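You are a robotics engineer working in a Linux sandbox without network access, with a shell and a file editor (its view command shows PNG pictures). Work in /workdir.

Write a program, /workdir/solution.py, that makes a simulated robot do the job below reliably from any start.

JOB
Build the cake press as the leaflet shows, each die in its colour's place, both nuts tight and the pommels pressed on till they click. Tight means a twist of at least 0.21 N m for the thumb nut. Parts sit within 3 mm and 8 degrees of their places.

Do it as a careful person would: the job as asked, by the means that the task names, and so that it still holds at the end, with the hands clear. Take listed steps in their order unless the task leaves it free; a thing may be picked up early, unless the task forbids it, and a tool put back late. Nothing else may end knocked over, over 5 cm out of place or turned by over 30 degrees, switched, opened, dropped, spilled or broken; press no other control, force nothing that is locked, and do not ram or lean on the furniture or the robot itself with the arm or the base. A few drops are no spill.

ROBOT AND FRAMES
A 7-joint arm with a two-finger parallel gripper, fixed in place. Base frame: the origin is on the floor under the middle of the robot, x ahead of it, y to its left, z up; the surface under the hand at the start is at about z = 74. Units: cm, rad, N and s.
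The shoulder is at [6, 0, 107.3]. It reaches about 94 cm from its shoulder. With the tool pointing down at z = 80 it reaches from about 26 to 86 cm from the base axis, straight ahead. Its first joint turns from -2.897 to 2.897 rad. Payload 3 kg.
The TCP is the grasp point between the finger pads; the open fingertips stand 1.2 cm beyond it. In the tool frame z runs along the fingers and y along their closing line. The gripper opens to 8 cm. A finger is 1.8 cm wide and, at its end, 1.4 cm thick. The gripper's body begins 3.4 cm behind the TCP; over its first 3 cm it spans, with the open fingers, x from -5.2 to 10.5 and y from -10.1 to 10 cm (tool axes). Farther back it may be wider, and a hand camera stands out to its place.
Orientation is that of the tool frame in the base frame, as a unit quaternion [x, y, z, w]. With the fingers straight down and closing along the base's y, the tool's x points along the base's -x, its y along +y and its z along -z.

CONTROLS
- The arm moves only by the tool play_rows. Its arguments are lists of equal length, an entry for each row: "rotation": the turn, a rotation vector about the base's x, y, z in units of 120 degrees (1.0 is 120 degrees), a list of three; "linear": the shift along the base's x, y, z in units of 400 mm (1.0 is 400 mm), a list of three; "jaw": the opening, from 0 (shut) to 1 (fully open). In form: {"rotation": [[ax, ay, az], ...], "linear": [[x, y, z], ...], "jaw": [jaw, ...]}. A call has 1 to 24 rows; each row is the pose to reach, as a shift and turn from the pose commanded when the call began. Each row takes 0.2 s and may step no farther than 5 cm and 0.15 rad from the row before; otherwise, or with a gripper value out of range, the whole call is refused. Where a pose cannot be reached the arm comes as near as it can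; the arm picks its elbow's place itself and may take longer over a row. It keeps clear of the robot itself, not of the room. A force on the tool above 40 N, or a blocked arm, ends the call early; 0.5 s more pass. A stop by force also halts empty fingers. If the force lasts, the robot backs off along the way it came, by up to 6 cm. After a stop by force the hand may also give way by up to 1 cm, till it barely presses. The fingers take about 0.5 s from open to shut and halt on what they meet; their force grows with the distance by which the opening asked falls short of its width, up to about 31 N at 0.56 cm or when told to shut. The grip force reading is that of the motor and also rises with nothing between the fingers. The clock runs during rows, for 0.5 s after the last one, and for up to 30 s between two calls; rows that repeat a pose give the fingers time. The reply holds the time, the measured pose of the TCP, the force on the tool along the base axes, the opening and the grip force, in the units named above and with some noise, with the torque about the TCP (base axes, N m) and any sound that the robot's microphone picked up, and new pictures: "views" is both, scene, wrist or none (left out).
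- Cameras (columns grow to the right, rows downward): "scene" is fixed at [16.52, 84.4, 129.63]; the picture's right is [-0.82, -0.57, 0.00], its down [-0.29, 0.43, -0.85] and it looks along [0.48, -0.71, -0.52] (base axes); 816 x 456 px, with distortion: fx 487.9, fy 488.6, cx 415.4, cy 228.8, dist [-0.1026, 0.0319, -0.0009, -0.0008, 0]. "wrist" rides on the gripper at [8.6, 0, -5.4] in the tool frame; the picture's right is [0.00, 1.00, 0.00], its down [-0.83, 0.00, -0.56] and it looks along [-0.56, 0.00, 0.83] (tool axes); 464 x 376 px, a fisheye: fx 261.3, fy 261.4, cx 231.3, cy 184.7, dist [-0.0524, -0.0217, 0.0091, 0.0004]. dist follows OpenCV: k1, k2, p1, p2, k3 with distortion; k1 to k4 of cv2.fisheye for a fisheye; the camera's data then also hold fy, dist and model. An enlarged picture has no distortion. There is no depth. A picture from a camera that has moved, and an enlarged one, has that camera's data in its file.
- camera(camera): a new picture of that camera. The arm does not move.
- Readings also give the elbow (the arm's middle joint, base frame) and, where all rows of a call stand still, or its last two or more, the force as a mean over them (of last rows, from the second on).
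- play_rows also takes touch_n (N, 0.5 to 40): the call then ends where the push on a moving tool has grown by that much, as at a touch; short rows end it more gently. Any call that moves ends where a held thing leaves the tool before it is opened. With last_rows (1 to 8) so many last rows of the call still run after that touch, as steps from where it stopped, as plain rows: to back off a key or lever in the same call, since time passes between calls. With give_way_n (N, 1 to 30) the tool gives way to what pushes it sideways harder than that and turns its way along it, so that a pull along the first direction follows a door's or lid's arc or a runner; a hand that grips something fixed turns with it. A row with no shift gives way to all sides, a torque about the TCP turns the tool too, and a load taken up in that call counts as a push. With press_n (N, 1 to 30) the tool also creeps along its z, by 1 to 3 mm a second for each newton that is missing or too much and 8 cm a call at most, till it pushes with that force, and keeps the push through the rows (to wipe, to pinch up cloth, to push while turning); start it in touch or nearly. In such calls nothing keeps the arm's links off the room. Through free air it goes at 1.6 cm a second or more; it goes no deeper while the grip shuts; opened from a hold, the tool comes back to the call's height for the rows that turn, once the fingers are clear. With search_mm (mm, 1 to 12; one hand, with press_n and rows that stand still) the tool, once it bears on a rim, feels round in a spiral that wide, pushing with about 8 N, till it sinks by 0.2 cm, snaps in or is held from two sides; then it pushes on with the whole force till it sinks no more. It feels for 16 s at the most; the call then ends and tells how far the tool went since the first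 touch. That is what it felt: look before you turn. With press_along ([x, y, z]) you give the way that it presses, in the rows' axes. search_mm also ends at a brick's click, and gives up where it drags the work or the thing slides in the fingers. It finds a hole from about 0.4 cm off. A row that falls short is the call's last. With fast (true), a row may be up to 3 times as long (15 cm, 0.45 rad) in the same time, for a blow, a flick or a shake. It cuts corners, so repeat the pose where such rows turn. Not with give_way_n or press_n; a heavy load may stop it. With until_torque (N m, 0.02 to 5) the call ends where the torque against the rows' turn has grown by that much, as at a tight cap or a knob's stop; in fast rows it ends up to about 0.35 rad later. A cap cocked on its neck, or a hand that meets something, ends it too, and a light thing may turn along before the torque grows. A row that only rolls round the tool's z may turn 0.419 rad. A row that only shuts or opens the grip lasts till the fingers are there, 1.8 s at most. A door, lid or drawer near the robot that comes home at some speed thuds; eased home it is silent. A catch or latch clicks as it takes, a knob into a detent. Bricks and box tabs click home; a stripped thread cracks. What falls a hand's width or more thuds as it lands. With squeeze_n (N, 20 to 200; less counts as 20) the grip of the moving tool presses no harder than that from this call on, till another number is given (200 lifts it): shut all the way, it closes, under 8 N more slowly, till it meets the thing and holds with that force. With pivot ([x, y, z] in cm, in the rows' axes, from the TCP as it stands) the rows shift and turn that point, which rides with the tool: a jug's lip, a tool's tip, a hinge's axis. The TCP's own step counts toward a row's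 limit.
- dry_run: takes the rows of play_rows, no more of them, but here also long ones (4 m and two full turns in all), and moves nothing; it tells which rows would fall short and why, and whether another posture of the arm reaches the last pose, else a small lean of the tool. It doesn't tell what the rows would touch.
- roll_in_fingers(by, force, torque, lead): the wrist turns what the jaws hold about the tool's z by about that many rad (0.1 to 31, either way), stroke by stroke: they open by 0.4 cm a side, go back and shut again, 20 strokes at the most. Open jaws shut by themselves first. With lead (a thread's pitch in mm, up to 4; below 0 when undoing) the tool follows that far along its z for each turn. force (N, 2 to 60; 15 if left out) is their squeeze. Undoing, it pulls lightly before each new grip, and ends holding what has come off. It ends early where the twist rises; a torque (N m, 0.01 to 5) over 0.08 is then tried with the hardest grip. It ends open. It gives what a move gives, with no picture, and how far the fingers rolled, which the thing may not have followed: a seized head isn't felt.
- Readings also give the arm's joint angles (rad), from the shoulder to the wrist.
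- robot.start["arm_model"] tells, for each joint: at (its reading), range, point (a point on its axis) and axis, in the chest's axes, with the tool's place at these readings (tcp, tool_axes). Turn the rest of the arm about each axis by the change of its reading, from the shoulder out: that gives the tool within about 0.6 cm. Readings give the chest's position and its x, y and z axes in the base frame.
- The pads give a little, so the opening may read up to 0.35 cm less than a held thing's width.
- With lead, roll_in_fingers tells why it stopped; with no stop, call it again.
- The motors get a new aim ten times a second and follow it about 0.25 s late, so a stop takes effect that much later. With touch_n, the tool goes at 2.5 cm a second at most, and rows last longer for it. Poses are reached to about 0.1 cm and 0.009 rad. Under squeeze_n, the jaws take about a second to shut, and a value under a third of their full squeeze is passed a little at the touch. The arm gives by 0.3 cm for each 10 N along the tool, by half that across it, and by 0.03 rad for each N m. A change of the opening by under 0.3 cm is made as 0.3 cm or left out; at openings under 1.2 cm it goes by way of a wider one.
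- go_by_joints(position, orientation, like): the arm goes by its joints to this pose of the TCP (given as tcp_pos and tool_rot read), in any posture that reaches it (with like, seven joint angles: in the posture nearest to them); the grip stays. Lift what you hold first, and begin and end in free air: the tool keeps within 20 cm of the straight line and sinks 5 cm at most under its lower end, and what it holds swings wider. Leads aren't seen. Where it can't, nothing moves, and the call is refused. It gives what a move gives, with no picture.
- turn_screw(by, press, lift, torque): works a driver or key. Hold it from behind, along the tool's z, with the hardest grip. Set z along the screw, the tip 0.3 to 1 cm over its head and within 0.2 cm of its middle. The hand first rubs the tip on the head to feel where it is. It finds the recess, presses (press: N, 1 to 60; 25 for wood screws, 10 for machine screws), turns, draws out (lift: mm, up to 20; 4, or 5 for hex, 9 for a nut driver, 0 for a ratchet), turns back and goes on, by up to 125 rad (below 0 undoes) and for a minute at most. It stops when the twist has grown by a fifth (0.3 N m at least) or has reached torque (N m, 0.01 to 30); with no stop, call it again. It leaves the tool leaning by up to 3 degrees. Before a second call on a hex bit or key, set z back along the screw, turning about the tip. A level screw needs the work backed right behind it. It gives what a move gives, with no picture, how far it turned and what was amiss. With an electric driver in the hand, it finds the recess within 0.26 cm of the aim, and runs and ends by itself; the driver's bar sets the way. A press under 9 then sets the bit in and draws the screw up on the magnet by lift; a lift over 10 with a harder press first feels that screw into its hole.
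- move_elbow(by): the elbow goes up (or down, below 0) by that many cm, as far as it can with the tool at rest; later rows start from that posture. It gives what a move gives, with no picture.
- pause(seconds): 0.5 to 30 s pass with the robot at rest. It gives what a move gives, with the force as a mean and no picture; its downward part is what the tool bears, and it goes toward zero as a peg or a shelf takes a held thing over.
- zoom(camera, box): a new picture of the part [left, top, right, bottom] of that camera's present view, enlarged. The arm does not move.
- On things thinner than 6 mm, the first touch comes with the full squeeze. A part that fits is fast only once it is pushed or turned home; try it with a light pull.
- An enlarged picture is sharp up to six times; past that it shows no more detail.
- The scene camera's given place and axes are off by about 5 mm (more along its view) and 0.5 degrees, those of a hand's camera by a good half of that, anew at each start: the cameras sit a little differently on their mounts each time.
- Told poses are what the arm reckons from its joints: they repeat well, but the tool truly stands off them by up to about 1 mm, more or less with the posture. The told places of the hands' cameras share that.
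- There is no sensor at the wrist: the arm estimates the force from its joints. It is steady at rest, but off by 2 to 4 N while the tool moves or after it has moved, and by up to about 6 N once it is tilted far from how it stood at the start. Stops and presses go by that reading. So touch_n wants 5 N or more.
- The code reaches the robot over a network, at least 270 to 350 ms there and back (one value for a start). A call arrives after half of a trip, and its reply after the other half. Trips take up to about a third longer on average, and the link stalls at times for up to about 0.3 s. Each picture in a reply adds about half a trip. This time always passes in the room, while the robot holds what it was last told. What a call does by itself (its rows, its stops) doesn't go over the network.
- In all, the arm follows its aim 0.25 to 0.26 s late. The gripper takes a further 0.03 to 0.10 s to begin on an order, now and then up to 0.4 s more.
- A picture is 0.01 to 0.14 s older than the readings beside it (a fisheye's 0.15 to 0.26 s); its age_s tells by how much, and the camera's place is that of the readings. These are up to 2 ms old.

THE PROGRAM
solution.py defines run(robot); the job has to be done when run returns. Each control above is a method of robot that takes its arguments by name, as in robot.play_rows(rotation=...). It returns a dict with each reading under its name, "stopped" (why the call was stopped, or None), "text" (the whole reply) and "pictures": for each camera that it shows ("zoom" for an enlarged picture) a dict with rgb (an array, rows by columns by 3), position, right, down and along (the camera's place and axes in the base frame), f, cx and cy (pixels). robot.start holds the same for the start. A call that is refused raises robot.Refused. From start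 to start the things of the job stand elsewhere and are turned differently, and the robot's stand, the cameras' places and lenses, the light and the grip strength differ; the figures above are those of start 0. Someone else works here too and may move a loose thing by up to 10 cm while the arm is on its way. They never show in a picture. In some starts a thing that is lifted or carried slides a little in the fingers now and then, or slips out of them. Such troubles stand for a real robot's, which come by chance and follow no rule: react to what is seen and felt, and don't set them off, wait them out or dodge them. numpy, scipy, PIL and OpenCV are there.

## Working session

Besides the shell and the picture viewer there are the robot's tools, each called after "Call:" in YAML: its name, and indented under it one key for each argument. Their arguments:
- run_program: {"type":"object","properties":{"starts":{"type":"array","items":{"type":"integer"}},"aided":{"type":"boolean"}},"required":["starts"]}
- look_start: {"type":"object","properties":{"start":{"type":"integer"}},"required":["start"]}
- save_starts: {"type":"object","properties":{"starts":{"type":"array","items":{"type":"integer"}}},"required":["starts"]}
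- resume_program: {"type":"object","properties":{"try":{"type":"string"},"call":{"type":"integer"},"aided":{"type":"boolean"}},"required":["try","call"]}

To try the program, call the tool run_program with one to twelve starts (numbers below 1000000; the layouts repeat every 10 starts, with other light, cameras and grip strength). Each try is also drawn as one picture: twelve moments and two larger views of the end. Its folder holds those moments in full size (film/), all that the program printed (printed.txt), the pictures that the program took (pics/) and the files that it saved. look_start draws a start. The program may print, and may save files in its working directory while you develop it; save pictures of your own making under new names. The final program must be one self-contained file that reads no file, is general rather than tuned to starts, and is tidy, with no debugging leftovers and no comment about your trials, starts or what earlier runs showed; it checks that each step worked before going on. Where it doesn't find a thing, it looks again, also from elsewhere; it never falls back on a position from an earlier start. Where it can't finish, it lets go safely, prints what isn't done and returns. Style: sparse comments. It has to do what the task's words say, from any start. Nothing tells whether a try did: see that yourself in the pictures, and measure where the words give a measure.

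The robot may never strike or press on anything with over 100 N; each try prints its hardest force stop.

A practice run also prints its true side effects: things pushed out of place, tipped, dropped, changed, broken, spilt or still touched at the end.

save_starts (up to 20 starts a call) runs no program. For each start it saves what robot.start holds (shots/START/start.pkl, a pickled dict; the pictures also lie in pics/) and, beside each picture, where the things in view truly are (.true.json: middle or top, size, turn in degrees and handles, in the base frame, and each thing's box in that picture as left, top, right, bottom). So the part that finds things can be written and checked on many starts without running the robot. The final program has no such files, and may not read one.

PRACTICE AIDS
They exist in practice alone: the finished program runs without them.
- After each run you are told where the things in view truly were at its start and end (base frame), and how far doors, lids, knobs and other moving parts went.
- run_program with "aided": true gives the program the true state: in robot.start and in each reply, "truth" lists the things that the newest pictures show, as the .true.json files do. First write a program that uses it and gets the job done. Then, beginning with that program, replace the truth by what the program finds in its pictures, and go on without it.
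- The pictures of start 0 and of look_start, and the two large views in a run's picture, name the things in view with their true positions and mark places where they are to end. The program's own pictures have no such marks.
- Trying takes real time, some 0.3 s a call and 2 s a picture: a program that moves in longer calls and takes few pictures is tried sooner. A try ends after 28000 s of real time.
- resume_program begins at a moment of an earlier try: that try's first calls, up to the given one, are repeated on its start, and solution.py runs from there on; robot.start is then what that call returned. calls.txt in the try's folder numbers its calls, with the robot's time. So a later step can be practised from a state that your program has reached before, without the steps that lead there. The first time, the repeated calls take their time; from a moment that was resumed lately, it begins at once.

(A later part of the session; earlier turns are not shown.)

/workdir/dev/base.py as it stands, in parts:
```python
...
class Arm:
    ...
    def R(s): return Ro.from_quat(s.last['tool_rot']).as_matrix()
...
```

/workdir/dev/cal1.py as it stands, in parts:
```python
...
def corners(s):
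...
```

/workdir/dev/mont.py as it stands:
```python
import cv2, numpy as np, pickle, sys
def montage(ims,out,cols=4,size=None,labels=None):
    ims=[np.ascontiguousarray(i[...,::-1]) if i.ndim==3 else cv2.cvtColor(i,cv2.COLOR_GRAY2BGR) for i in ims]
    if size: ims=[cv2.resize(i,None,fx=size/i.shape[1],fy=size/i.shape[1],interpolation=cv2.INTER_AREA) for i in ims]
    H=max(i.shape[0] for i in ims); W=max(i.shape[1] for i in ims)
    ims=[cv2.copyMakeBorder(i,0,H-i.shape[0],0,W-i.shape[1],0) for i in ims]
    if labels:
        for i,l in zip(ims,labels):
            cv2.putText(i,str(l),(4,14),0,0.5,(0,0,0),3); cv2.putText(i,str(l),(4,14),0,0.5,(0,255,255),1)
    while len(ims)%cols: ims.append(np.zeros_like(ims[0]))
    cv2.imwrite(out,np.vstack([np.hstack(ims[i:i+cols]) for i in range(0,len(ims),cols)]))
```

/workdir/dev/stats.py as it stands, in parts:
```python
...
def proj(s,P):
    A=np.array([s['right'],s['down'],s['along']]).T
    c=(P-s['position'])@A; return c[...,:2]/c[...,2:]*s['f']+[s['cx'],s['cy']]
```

View /tmp/m0.png

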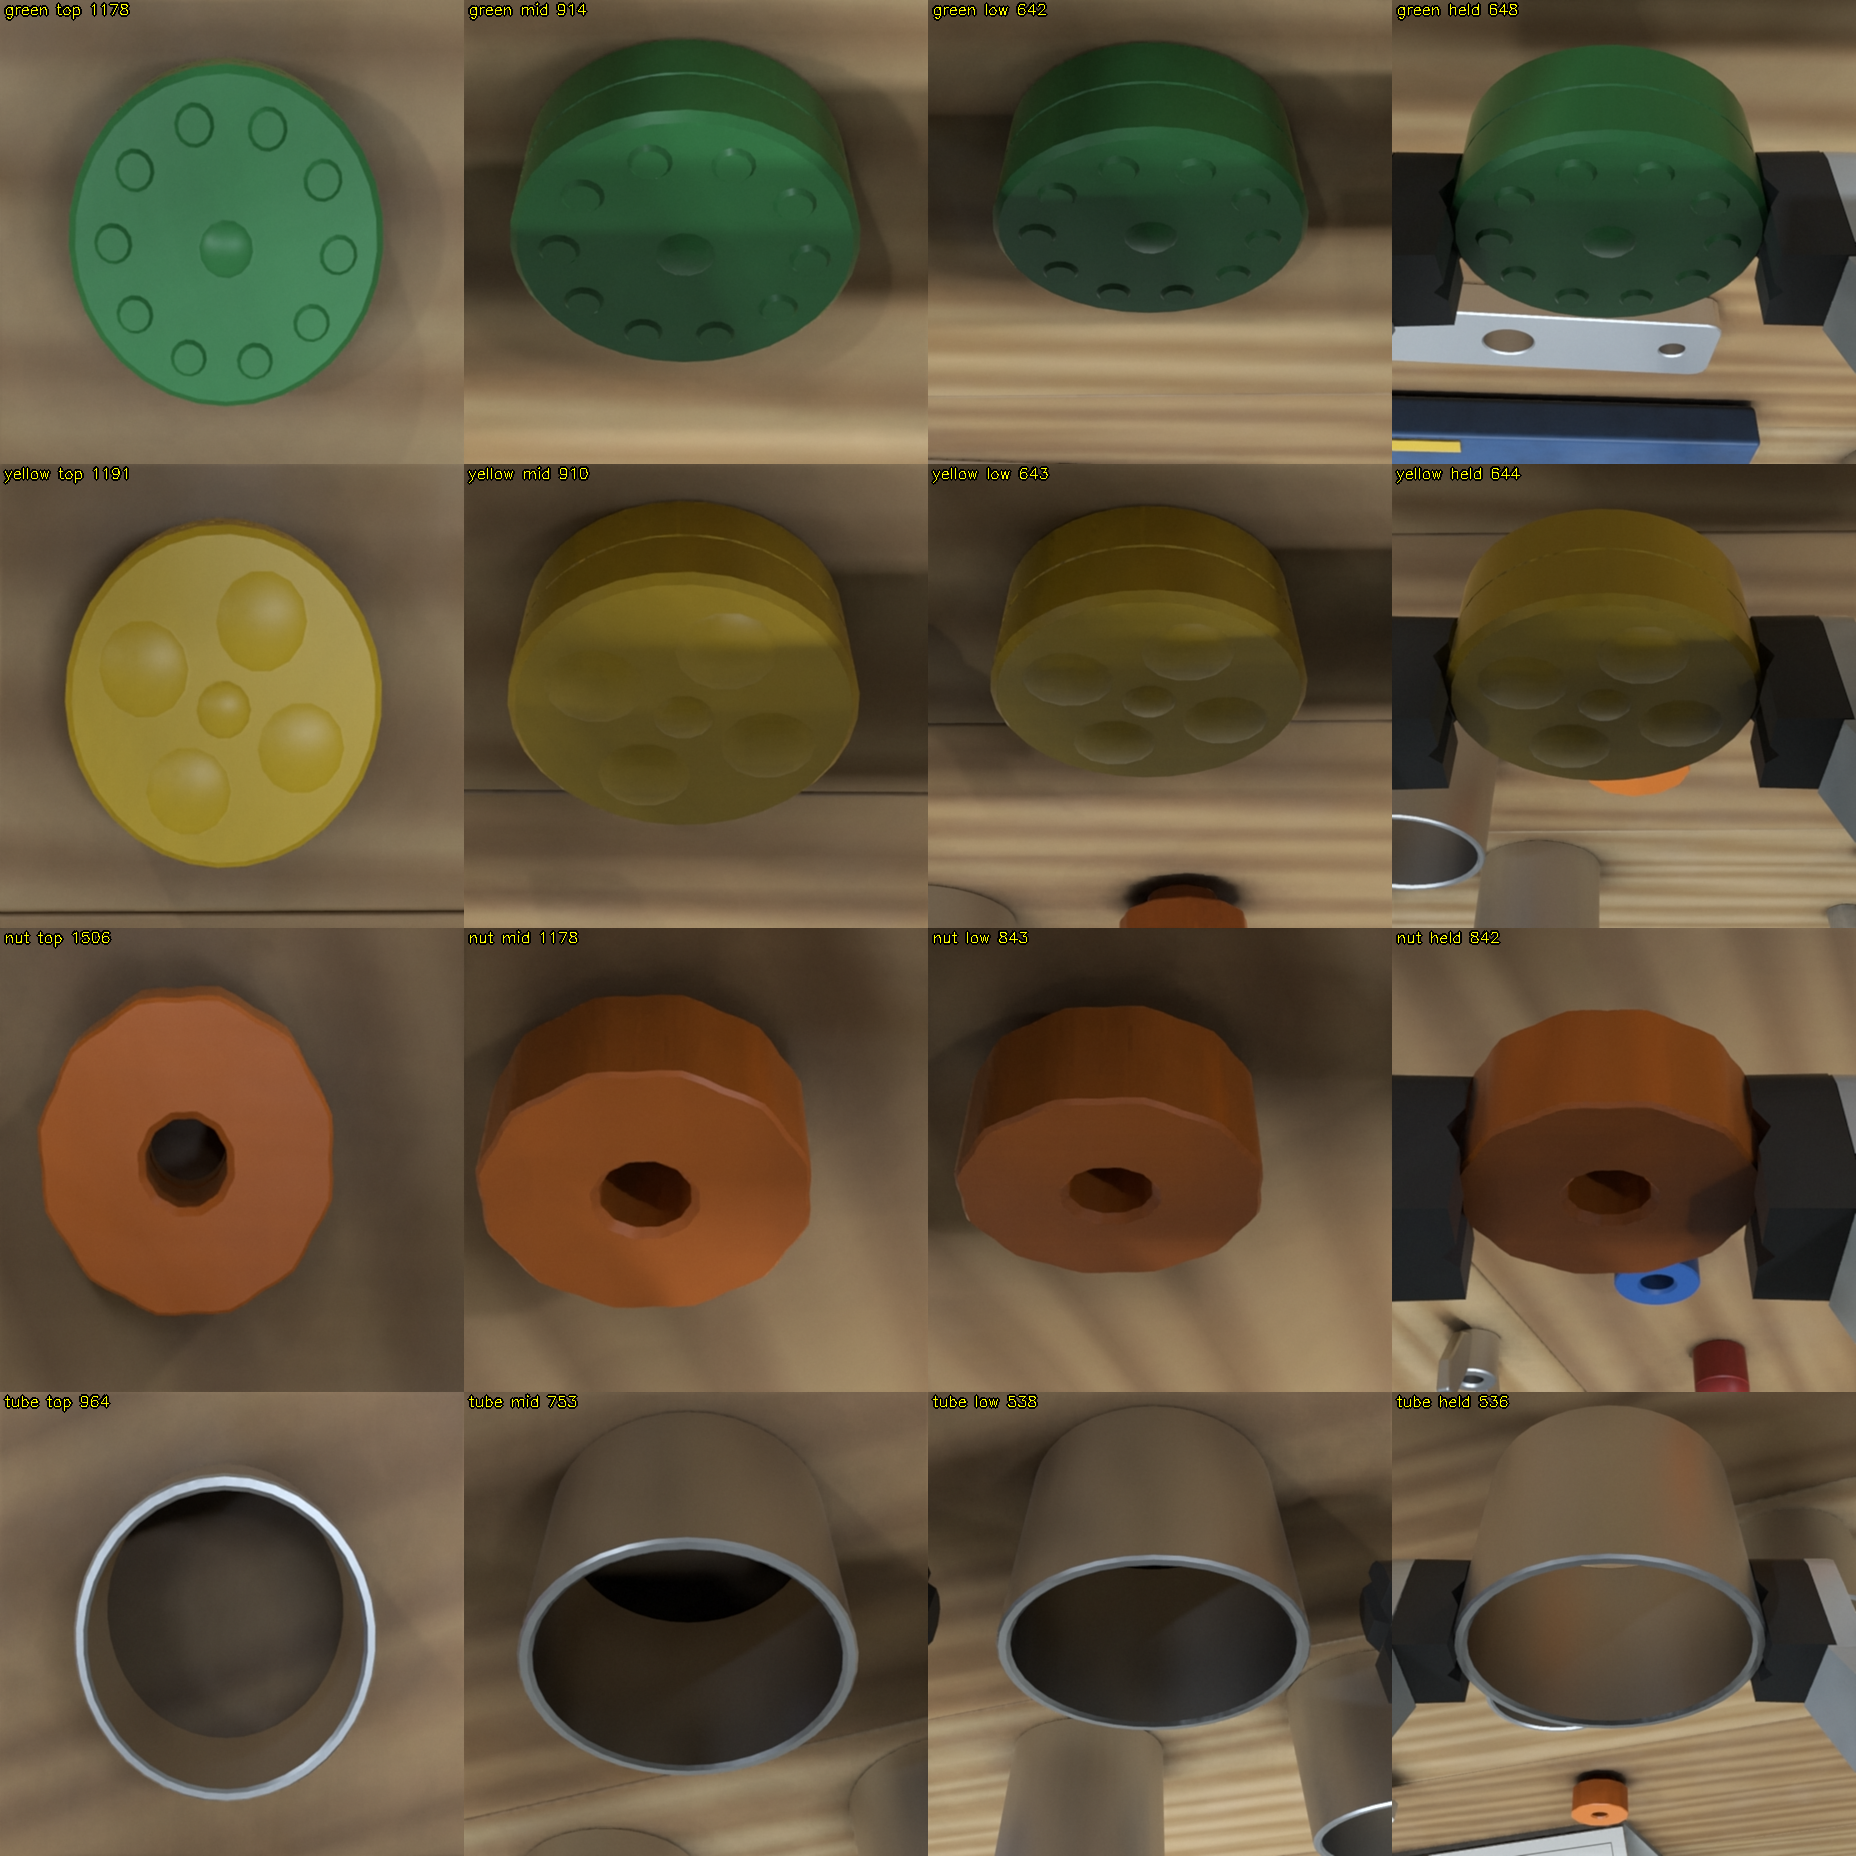

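View /tmp/m1.png

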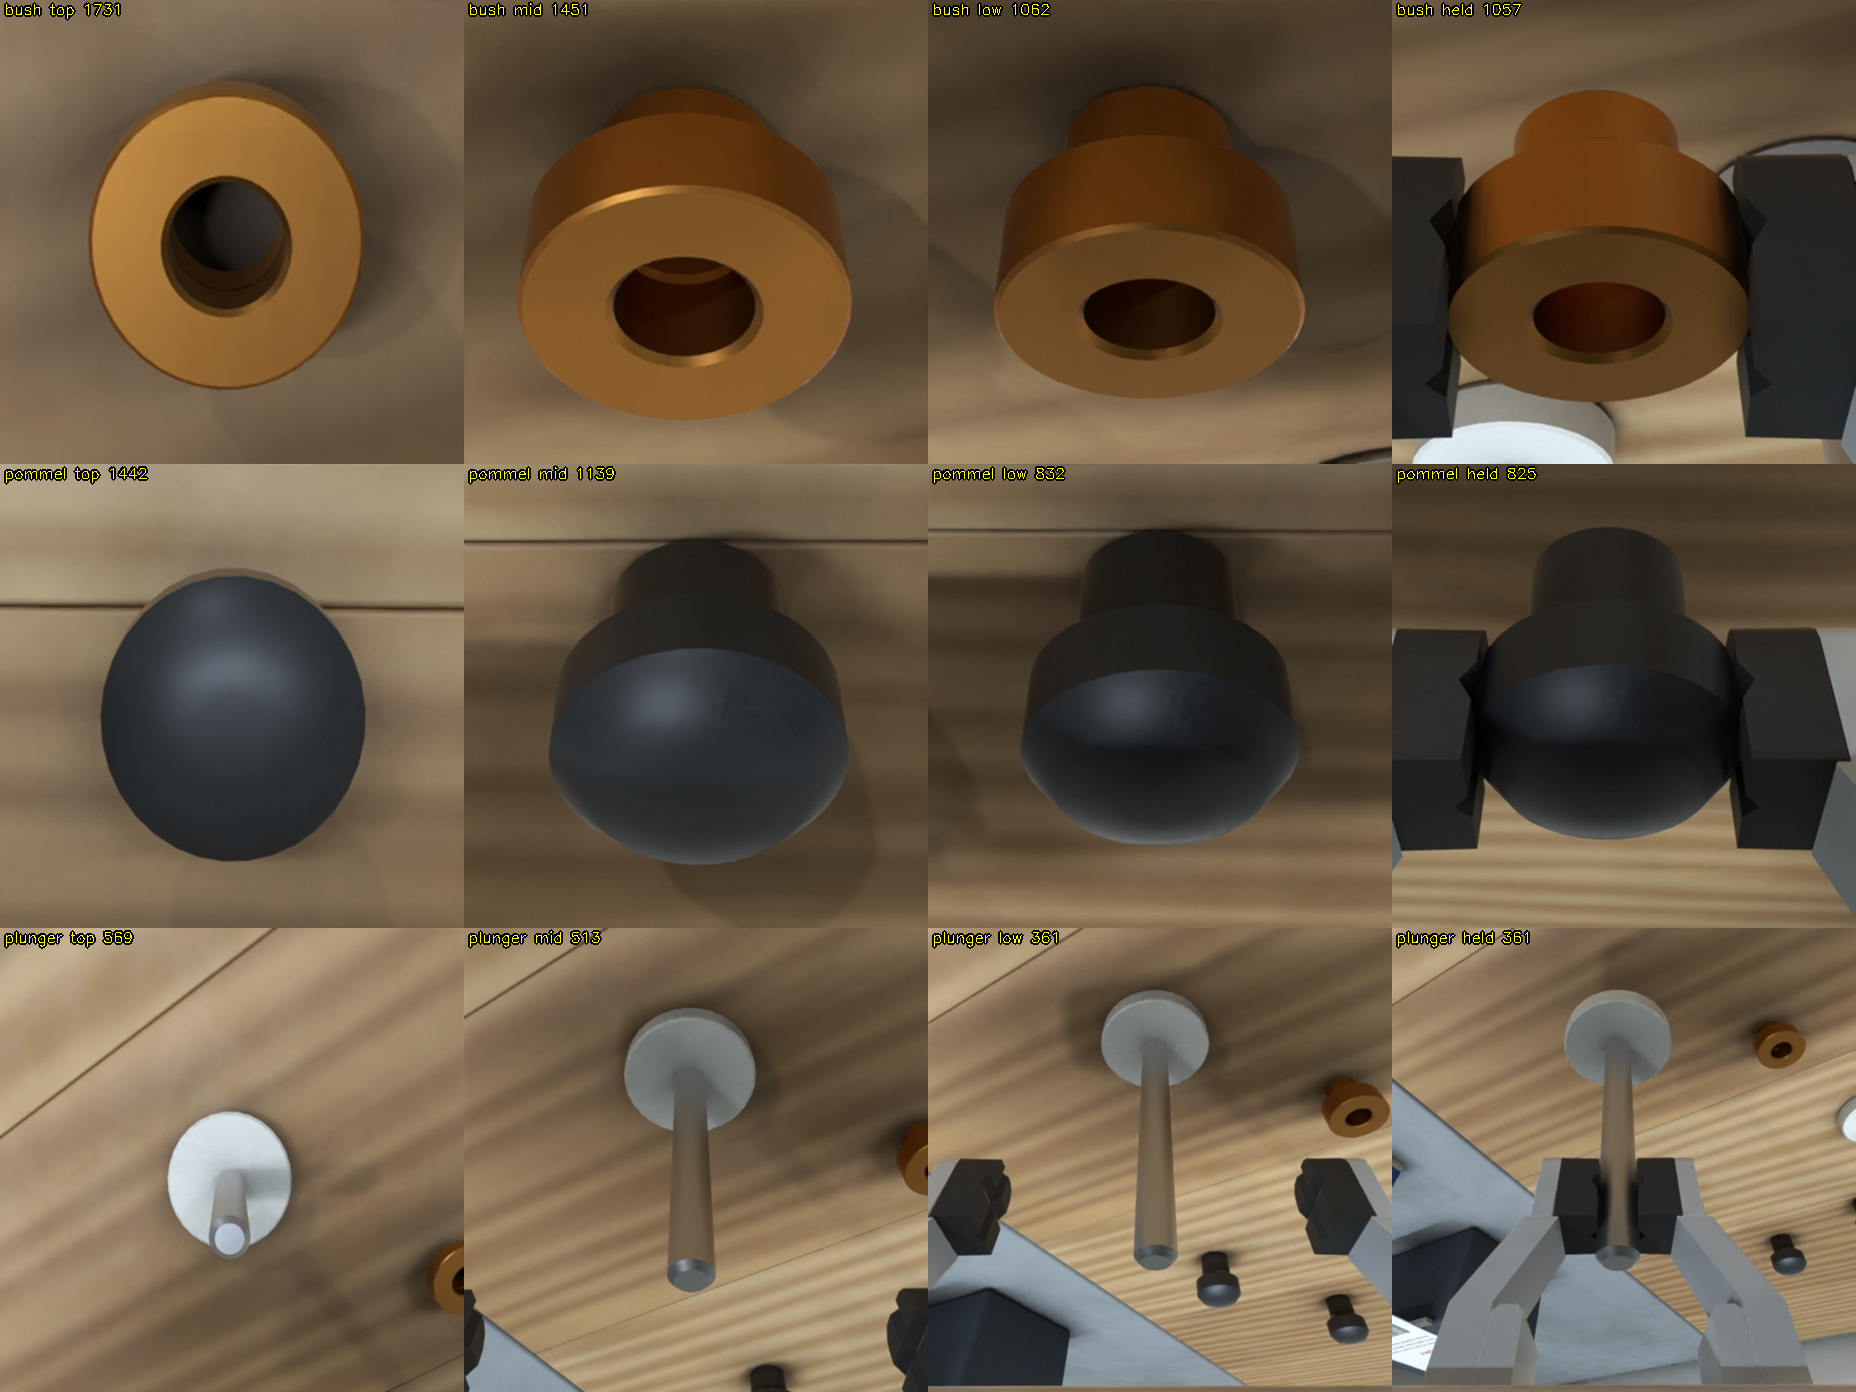

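View /tmp/m2.png

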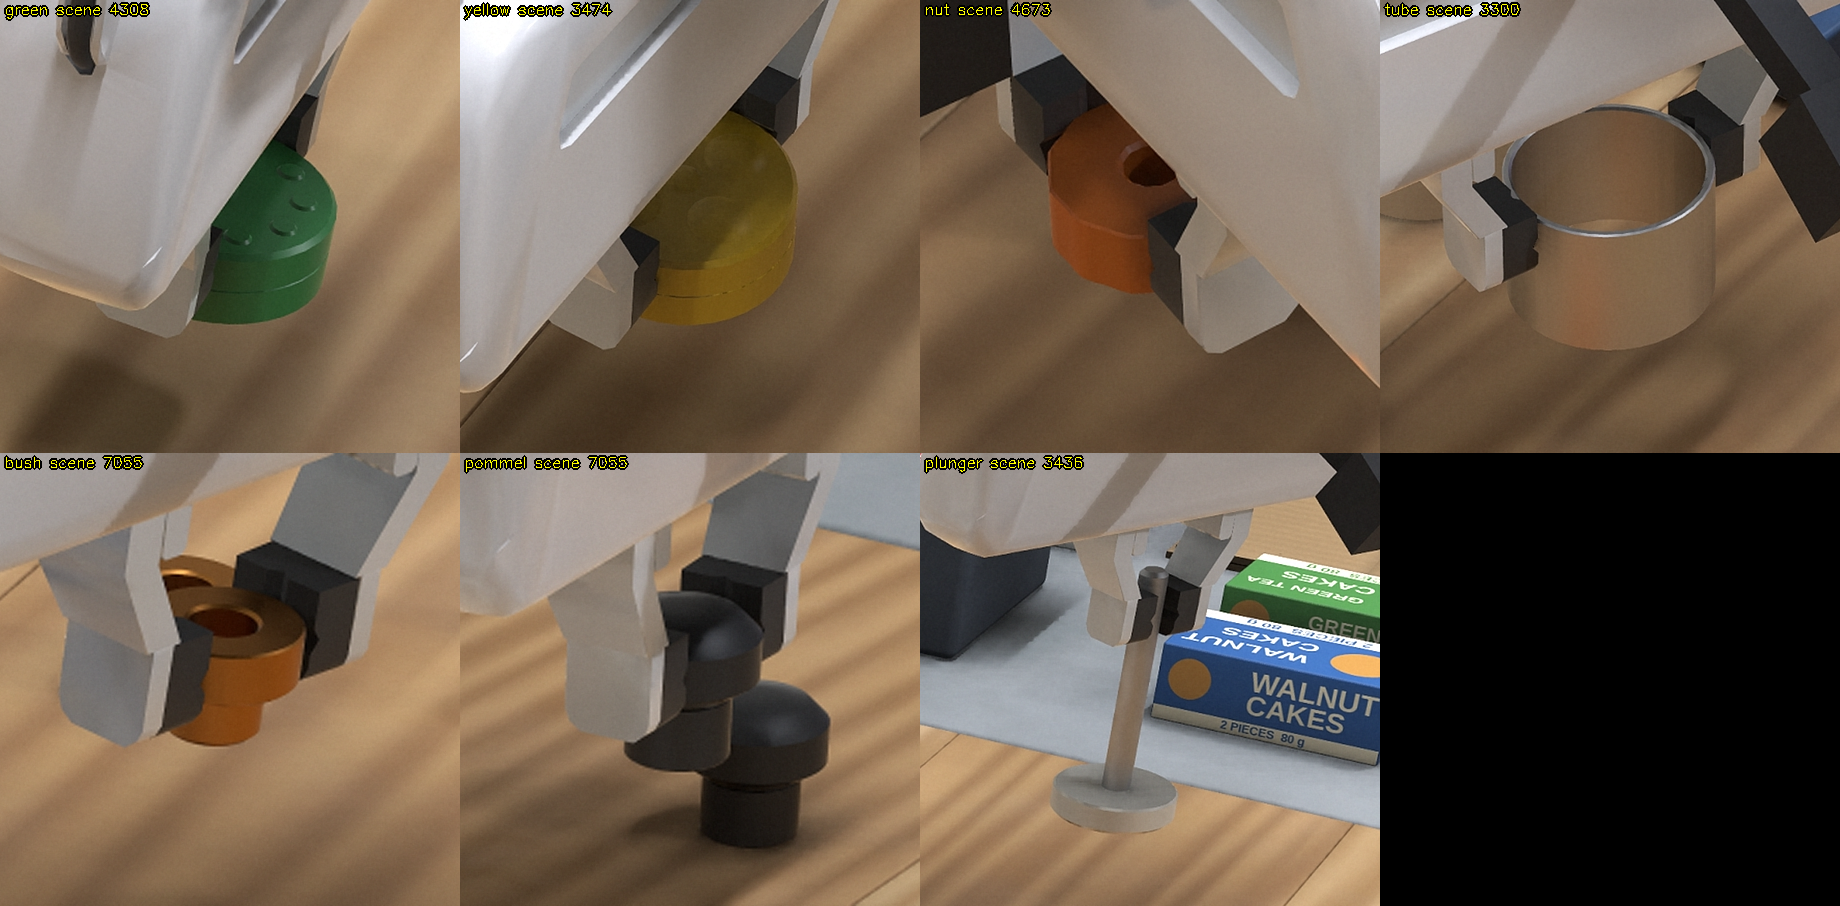

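```bash
mkdir -p /workdir/src && cd /workdir/src && cat > a_geom.py <<'E'
"""Builds the three-cake press with one arm and its wrist camera. Units: cm, rad, N."""
import itertools
from dataclasses import dataclass, field

import cv2
import numpy as np
from scipy import ndimage
from scipy.spatial.transform import Rotation

X, Y, Z = np.eye(3)
DOWN = np.diag([-1.0, 1.0, -1.0])


def turn(vector):
    return Rotation.from_rotvec(vector).as_matrix()


def turn_of(matrix):
    return Rotation.from_matrix(matrix).as_rotvec()


def unit(v):
    return v / np.maximum(np.linalg.norm(v, axis=-1, keepdims=True), 1e-9)


def heading(angle):
    return np.stack([np.cos(angle), np.sin(angle), np.zeros_like(angle)], -1)


def wrap(angle, span=2 * np.pi):
    return (angle + span / 2) % span - span / 2


def apart(a, b):
    return float(np.hypot(a[0] - b[0], a[1] - b[1]))


def level(p, z):
    return np.array([p[0], p[1], z], float)


def grid(*axes):
    """All sums of steps along the given (direction, reach, step) axes."""
    lines = [np.outer(np.arange(-round(reach / step), round(reach / step) + 1) * step, way)
             for way, reach, step in axes]
    points = np.zeros((1, 3))
    for line in lines:
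        points = (points[:, None] + line).reshape(-1, 3)
    return points


@dataclass
class Pose:
    p: np.ndarray
    R: np.ndarray = field(default_factory=lambda: np.eye(3))

    def __matmul__(self, other):
        return Pose(self.p + self.R @ other.p, self.R @ other.R)

    def inverse(self):
        return Pose(-self.R.T @ self.p, self.R.T)

    def out(self, points):
        return np.asarray(points, float) @ self.R.T + self.p

    def into(self, points):
        return (np.asarray(points, float) - self.p) @ self.R

    def moved(self, shift, spin=(0, 0, 0)):
        return Pose(self.p + shift, turn(spin) @ self.R)

    @property
    def yaw(self):
        return float(np.arctan2(self.R[1, 0], self.R[0, 0]))
E
cat > b_shapes.py <<'E'


# Shapes. edges(eye) gives the edge points seen from there, each with the direction across its edge.

def across(points, tangents, eye):
    return unit(np.cross(tangents, points - eye))


def circle(radius, centre, count):
    angles = (np.arange(count) + 0.5) * 2 * np.pi / count
    return radius * heading(angles) + centre, heading(angles + np.pi / 2)


class Turned:
    """A solid of revolution, given by its half section as (radius, height) corners."""
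    CELL = 0.01

    def __init__(self, *section, above=-1.0):
        self.section = np.array(section, float)
        self.radius, self.height = self.section.max(0)
        self.above = above
        solid = np.zeros((int(self.height / self.CELL) + 9, int(self.radius / self.CELL) + 9), np.uint8)
        cv2.fillPoly(solid, [np.round(self.section / self.CELL).astype(np.int32) + [0, 4]], 1)
        self.solid = cv2.erode(solid, np.ones((3, 3), np.uint8)) > 0

    def edges(self, eye):
        points, normals = [], []
        sides = np.roll(self.section, -1, 0) - self.section
        ways = unit(sides)
        distance, bearing = np.hypot(eye[0], eye[1]) + 1e-6, np.arctan2(eye[1], eye[0])
        for i, (r, h) in enumerate(self.section):
            if r > 0 and ways[i] @ ways[i - 1] < 0.93:
                p, t = circle(r, h * Z, int(30 + 25 * r))
                points.append(p)
                normals.append(across(p, t, eye))
            nr, nz = ways[i, 1], -ways[i, 0]
            length = np.linalg.norm(sides[i])
            if nr > 0.05 and length > 0.2:
                count = int(3 + 4 * length)
                rs, hs = (self.section[i] + np.outer((np.arange(count) + 0.5) / count, sides[i])).T
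                cosine = (rs * nr + (hs - eye[2]) * nz) / (distance * nr)
                ok = np.abs(cosine) < 1
                for sign in (1, -1):
                    out = heading(bearing + sign * np.arccos(cosine[ok]))
                    points.append(out * rs[ok, None] + np.outer(hs[ok], Z))
                    normals.append(out * nr + nz * Z)
        points, normals = np.vstack(points), np.vstack(normals)
        rays = points[:, None] + unit(eye - points)[:, None] * np.geomspace(0.03, 11, 90)[:, None]
        rows = np.clip(rays[..., 2] / self.CELL + 4.5, 0, self.solid.shape[0] - 1).astype(int)
        cols = np.clip(np.hypot(rays[..., 0], rays[..., 1]) / self.CELL + 0.5, 0, self.solid.shape[1] - 1)
        seen = ~self.solid[rows, cols.astype(int)].any(1) & (points[:, 2] > self.above)
        return points[seen], normals[seen]


class Drawn:
    """Level rectangles (x, y, z, length, width) and circles (x, y, z, radius)."""

    def __init__(self, rectangles=(), circles=()):
        parts = [circle(r, np.array([x, y, z]), int(24 + 18 * r)) for x, y, z, r in circles]
        for x, y, z, length, width in rectangles:
            for sign in (1, -1):
                for along, other, a, b in ((X, Y, length, width), (Y, X, width, length)):
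                    steps = np.linspace(-1, 1, int(8 + 1.5 * a)) * max(a / 2 - 0.8, 0.3 * a)
                    parts.append((np.outer(steps, along) + sign * b / 2 * other + [x, y, z],
                                  np.tile(along, (len(steps), 1))))
        self.points, self.tangents = (np.vstack(p) for p in zip(*parts))

    def edges(self, eye):
        return self.points, across(self.points, self.tangents, eye)


class Group:
    def __init__(self, *members):
        self.members = [(shape, np.array(at, float)) for shape, at in members]

    def edges(self, eye):
        found = [(shape.edges(eye - at), at) for shape, at in self.members]
        return np.vstack([e[0] + at for e, at in found]), np.vstack([e[1] for e, _ in found])
E
cat > d_view.py <<'E'


# Pictures and the fitting of shapes to them.

class View:
    """An enlarged (pinhole) picture; hidden(points) tells what the hand covers."""
    MIX = np.array([[0.3, 0.5, 0.2], [1.2, -1.2, 0], [0.45, 0.45, -0.9]], np.float32)

    def __init__(self, picture, pose, hidden=None):
        self.rgb = np.asarray(picture['rgb'], np.float32)
        self.pose, self.f = pose, picture['f']
        self.centre = np.array([picture['cx'], picture['cy']]) - 0.5
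        self.size = np.array(self.rgb.shape[1::-1])
        self.hidden = hidden or (lambda points: np.zeros(len(points), bool))
        self.sharp = cv2.GaussianBlur(self.rgb, (0, 0), 0.9) @ self.MIX.T

    def project(self, points):
        c = self.pose.into(points)
        return c[..., :2] / np.maximum(c[..., 2:], 1e-3) * self.f + self.centre

    def shows(self, points, margin=4):
        uv = self.project(points)
        return ((uv > margin) & (uv < self.size - 1 - margin)).all(-1)

    def sample(self, image, points):
        uv = self.project(points).astype(np.float32)
        return cv2.remap(image, uv[..., 0], uv[..., 1], cv2.INTER_LINEAR, borderMode=cv2.BORDER_REPLICATE)

    def pixel(self, point):
        return float(self.pose.into(point)[..., 2].mean() / self.f)

    def edges(self, shape, pose):
        points, normals = shape.edges(pose.into(self.pose.p))
        points, normals = pose.out(points), normals @ pose.R.T
        seen = self.shows(points) & ~self.hidden(points)
        return points[seen], normals[seen]

    def match(self, shape, pose, shifts, step):
        """How well the shape's edges lie on the picture's, for each shift."""
        points, normals = self.edges(shape, pose)
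        if len(points) < 12:
            return np.zeros(len(shifts))
        thin = 1 + len(points) // 260
        points, normals = points[::thin], normals[::thin]
        blur = max(0.55 * step / self.pixel(points), 0.8)
        soft = cv2.GaussianBlur(self.sharp, (0, 0), blur)
        scale = (blur + 1) / (soft[..., :1] + 20)
        places = points + shifts[:, None]
        gy, gx = (self.sample(g * scale, places) for g in np.gradient(soft, axis=(0, 1)))
        nx, ny = unit(normals @ self.pose.R[:, :2]).T[..., None]
        force = np.linalg.norm(gx * nx + gy * ny, axis=2) - np.linalg.norm(gx * ny - gy * nx, axis=2)
        force = np.maximum(force, 0) * self.shows(places, 0)
        return (force / (force + 0.07)).mean(1)

    def offsets(self, points, normals, reach):
        """Distance to the picture's edge along each normal, and that edge's weight."""
        pixel = self.pixel(points)
        steps = np.arange(-2 * reach - 3, 2 * reach + 4) / 2
        tangents = unit(np.cross(normals, points - self.pose.p))
        line = points[:, None] + normals[:, None] * (steps * pixel)[:, None]
        values = sum(self.sample(self.sharp, line + tangents[:, None] * k * pixel) for k in (-1.5, 0, 1.5)) / 3
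        slope = np.linalg.norm(values[:, 2:] - values[:, :-2], axis=2) / (values[..., 0].mean(1, keepdims=True) + 20)
        before, here, after = slope[:, :-2], slope[:, 1:-1], slope[:, 2:]
        steps = steps[2:-2]
        peaks = np.where((here >= before) & (here > after), here, 0)
        pick = np.arange(len(points)), np.argmax(peaks * np.exp(-0.5 * (steps / (0.7 * reach)) ** 2), 1)
        bend = np.minimum(before[pick] - 2 * here[pick] + after[pick], -1e-9)
        fine = np.clip(0.5 * (before[pick] - after[pick]) / bend, -1, 1)
        force = np.maximum(peaks[pick] - 0.008, 0)
        return (steps[pick[1]] + fine / 2) * pixel, force / (force + 0.03)


def robust(rows, offsets, weights, prior, drift, tolerance):
    """Least squares that drops outliers; prior holds each unknown's spread about -drift."""
    step = np.zeros(rows.shape[1])
    for limit in (3, 2, 1.4, 1, 1):
        miss = (offsets - rows @ step) / (limit * tolerance)
        w = weights * np.maximum(1 - miss ** 2, 0) ** 2 / tolerance ** 2
        step = np.linalg.solve(rows.T * w @ rows + np.diag(prior ** -2.0),
                               rows.T @ (w * offsets) - drift / prior ** 2)
    return step


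def fit(views, shape, pose, spread, frame=np.eye(3), reaches=(5, 4, 3, 2, 2)):
    """Refines a pose. spread: how far it may shift and turn along the frame's axes.
    Returns the pose and the share of the shape's edges that the pictures bear out."""
    prior, drift, support = np.maximum(np.array(spread, float), 1e-5), np.zeros(6), 0.0
    for reach in reaches:
        found = []
        for view in views:
            points, normals = view.edges(shape, pose)
            if len(points) >= 12:
                offsets, weights = view.offsets(points, normals, reach)
                rows = np.hstack([normals @ frame, np.cross(points - pose.p, normals) @ frame])
                found.append((rows, offsets, weights, np.full(len(points), view.pixel(points))))
        if not found:
            return pose, 0.0
        rows, offsets, weights, pixel = (np.concatenate(f) for f in zip(*found))
        step = robust(rows, offsets, weights, prior, drift, pixel * (0.8 + 0.4 * reach))
        pose, drift = pose.moved(frame @ step[:3], frame @ step[3:]), drift + step
        close = np.abs(offsets - rows @ step) < np.maximum(1.1 * pixel, 0.015)
        support = float(np.mean(close * np.minimum(2.5 * weights, 1)))
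    return pose, support


def search(view, shape, pose, spread, axes, step, frame=np.eye(3), spins=((0, 0, 0),)):
    """Tries the shape over a grid of (direction, reach) axes and refines the best places."""
    shifts = grid(*((way, reach, step) for way, reach in axes))
    poses = [pose.moved(0, spin) for spin in spins]
    scores = np.array([view.match(shape, p, shifts, step) for p in poses])
    results = []
    for _ in range(3):
        i, k = np.unravel_index(scores.argmax(), scores.shape)
        if results and scores[i, k] < 0.75 * top:
            break
        top = scores[i, k] if not results else top
        results.append(fit([view], shape, poses[i].moved(shifts[k]), spread, frame))
        scores[max(i - 1, 0):i + 2, np.linalg.norm(shifts - shifts[k], axis=1) < 1.8 * step] = 0
    return max(results, key=lambda r: r[1])
E
cd ../dev; cat > common.py <<'E'
import sys, glob, pickle, json
src=''.join(open(f).read() for f in sorted(glob.glob('/workdir/src/[a-y]_*.py')))
exec(compile(src,'src','exec'))
from mont import montage
def told(s): return Pose(np.array(s['position'],float),Rotation.from_matrix(np.array([s['right'],s['down'],s['along']]).T).as_matrix())
def overlay(v,shape,pose,k=1):
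    im=np.clip(v.rgb*min(2.0,110/v.rgb.mean()),0,255).astype(np.uint8)
    im=cv2.resize(im,None,fx=k,fy=k,interpolation=cv2.INTER_CUBIC)
    P,N=v.edges(shape,pose)
    if len(P):
        o,w=v.offsets(P,N,2); ok=(abs(o)<max(1.1*v.pixel(P),.015))&(w>.2)
        for u,g in zip(v.project(P),ok): cv2.circle(im,tuple(np.round(((u+.5)*k-.5)*16).astype(int)),16,(0,255,255) if g else (255,0,255),-1,cv2.LINE_AA,4)
    return im
E
cat > prof.py <<'E'
from common import *
S=pickle.load(open('../runs/006_start0/shots.pkl','rb'))
M=Pose(np.array([0.05,-0.15,0.27]),turn(np.radians([-0.1,0.3,-0.3])))
G=dict(
 green=([(0,0),(2.2,0),(2.2,1.5),(2.1,1.6),(0,1.6)],[33.5,16.7]),
 yellow=([(0,0),(2.2,0),(2.2,1.5),(2.1,1.6),(0,1.6)],[39.5,42.6]),
 nut=([(0.43,0),(1,0),(1,.3),(1.58,.3),(1.58,1.55),(1.53,1.6),(0.5,1.6),(0.43,1.53)],[50.8,43.8]),
 tube=([(2.27,0),(2.45,0),(2.45,3.36),(2.41,3.4),(2.31,3.4),(2.27,3.36)],[52.6,36.4]),
 bush=([(.55,0),(.78,0),(.78,.9),(1.3,.9),(1.3,1.86),(1.26,1.9),(.6,1.9),(.55,1.85)],[50.7,-16.1]),
 pommel=([(0,0),(.95,0),(.95,1.5),(1.5,1.5),(1.5,2.2),(1.2,2.5),(.85,2.71),(.45,2.85),(0,2.9)],[76.6,-25.6]),
 plunger=([(0,0),(2.2,0),(2.2,.75),(2.15,.8),(.5,.8),(.5,9.05),(.35,9.2),(0,9.2)],[48.2,-33.8]))
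ims=[]
for k,(sec,xy) in G.items():
    sh=Turned(*sec)
    for s in S:
        if s['tag'].split()[0]!=k or 'scene' in s['tag']: continue
        v=View(s,told(s)@M); p=Pose(np.array([*xy,74.+(5 if 'held' in s['tag'] else 0)]))
        p,q=search(v,sh,p,[1,1,1,0,0,0],[(X,.4),(Y,.4),(Z,.2)],.07)
        print(s['tag'],np.round(p.p,3),round(q,2)); ims.append(overlay(v,sh,p))
montage([ims[i] for i in (1,3,8,9,11,12,13,15,16,17,19,20,21,23,24,27)],'/tmp/m0.png',4)
E
time python3 prof.py
```

```text
green top [33.309 16.657 73.98 ] 0.98
green mid [33.328 16.696 73.979] 0.92
green low [33.348 16.69  74.018] 0.92
green held [33.343 16.635 79.025] 0.89
yellow top [39.283 42.53  73.991] 0.99
yellow mid [39.315 42.58  74.025] 0.88
yellow low [39.309 42.556 74.025] 0.83
yellow held [39.352 42.499 79.03 ] 0.9
nut top [50.941 43.312 74.57 ] 0.6
nut mid [50.878 43.186 74.325] 0.64
nut low [50.908 43.221 74.265] 0.67
nut held [50.588 43.443 79.176] 0.6
tube top [52.377 36.481 74.   ] 0.66
tube mid [52.362 36.486 74.067] 0.75
tube low [52.396 36.494 73.997] 0.73
tube held [52.359 36.401 79.025] 0.75
bush top [ 50.607 -16.055  73.988] 0.83
bush mid [ 50.624 -16.053  73.985] 0.73
bush low [ 50.657 -16.057  73.983] 0.79
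bush held [ 50.634 -16.178  78.983] 0.63
pommel top [ 76.549 -25.485  74.168] 0.98
pommel mid [ 76.592 -25.45   74.173] 0.6
pommel low [ 76.575 -25.46   74.175] 0.56
pommel held [ 76.354 -25.678  79.239] 0.48
plunger top [ 48.167 -33.776  74.083] 0.74
plunger mid [ 48.259 -33.798  73.94 ] 0.64
plunger low [ 48.264 -33.798  73.951] 0.66
plunger held [ 48.243 -33.841  78.943] 0.61
real	0m3.460s
user	0m3.313s
sys	0m0.304s
```

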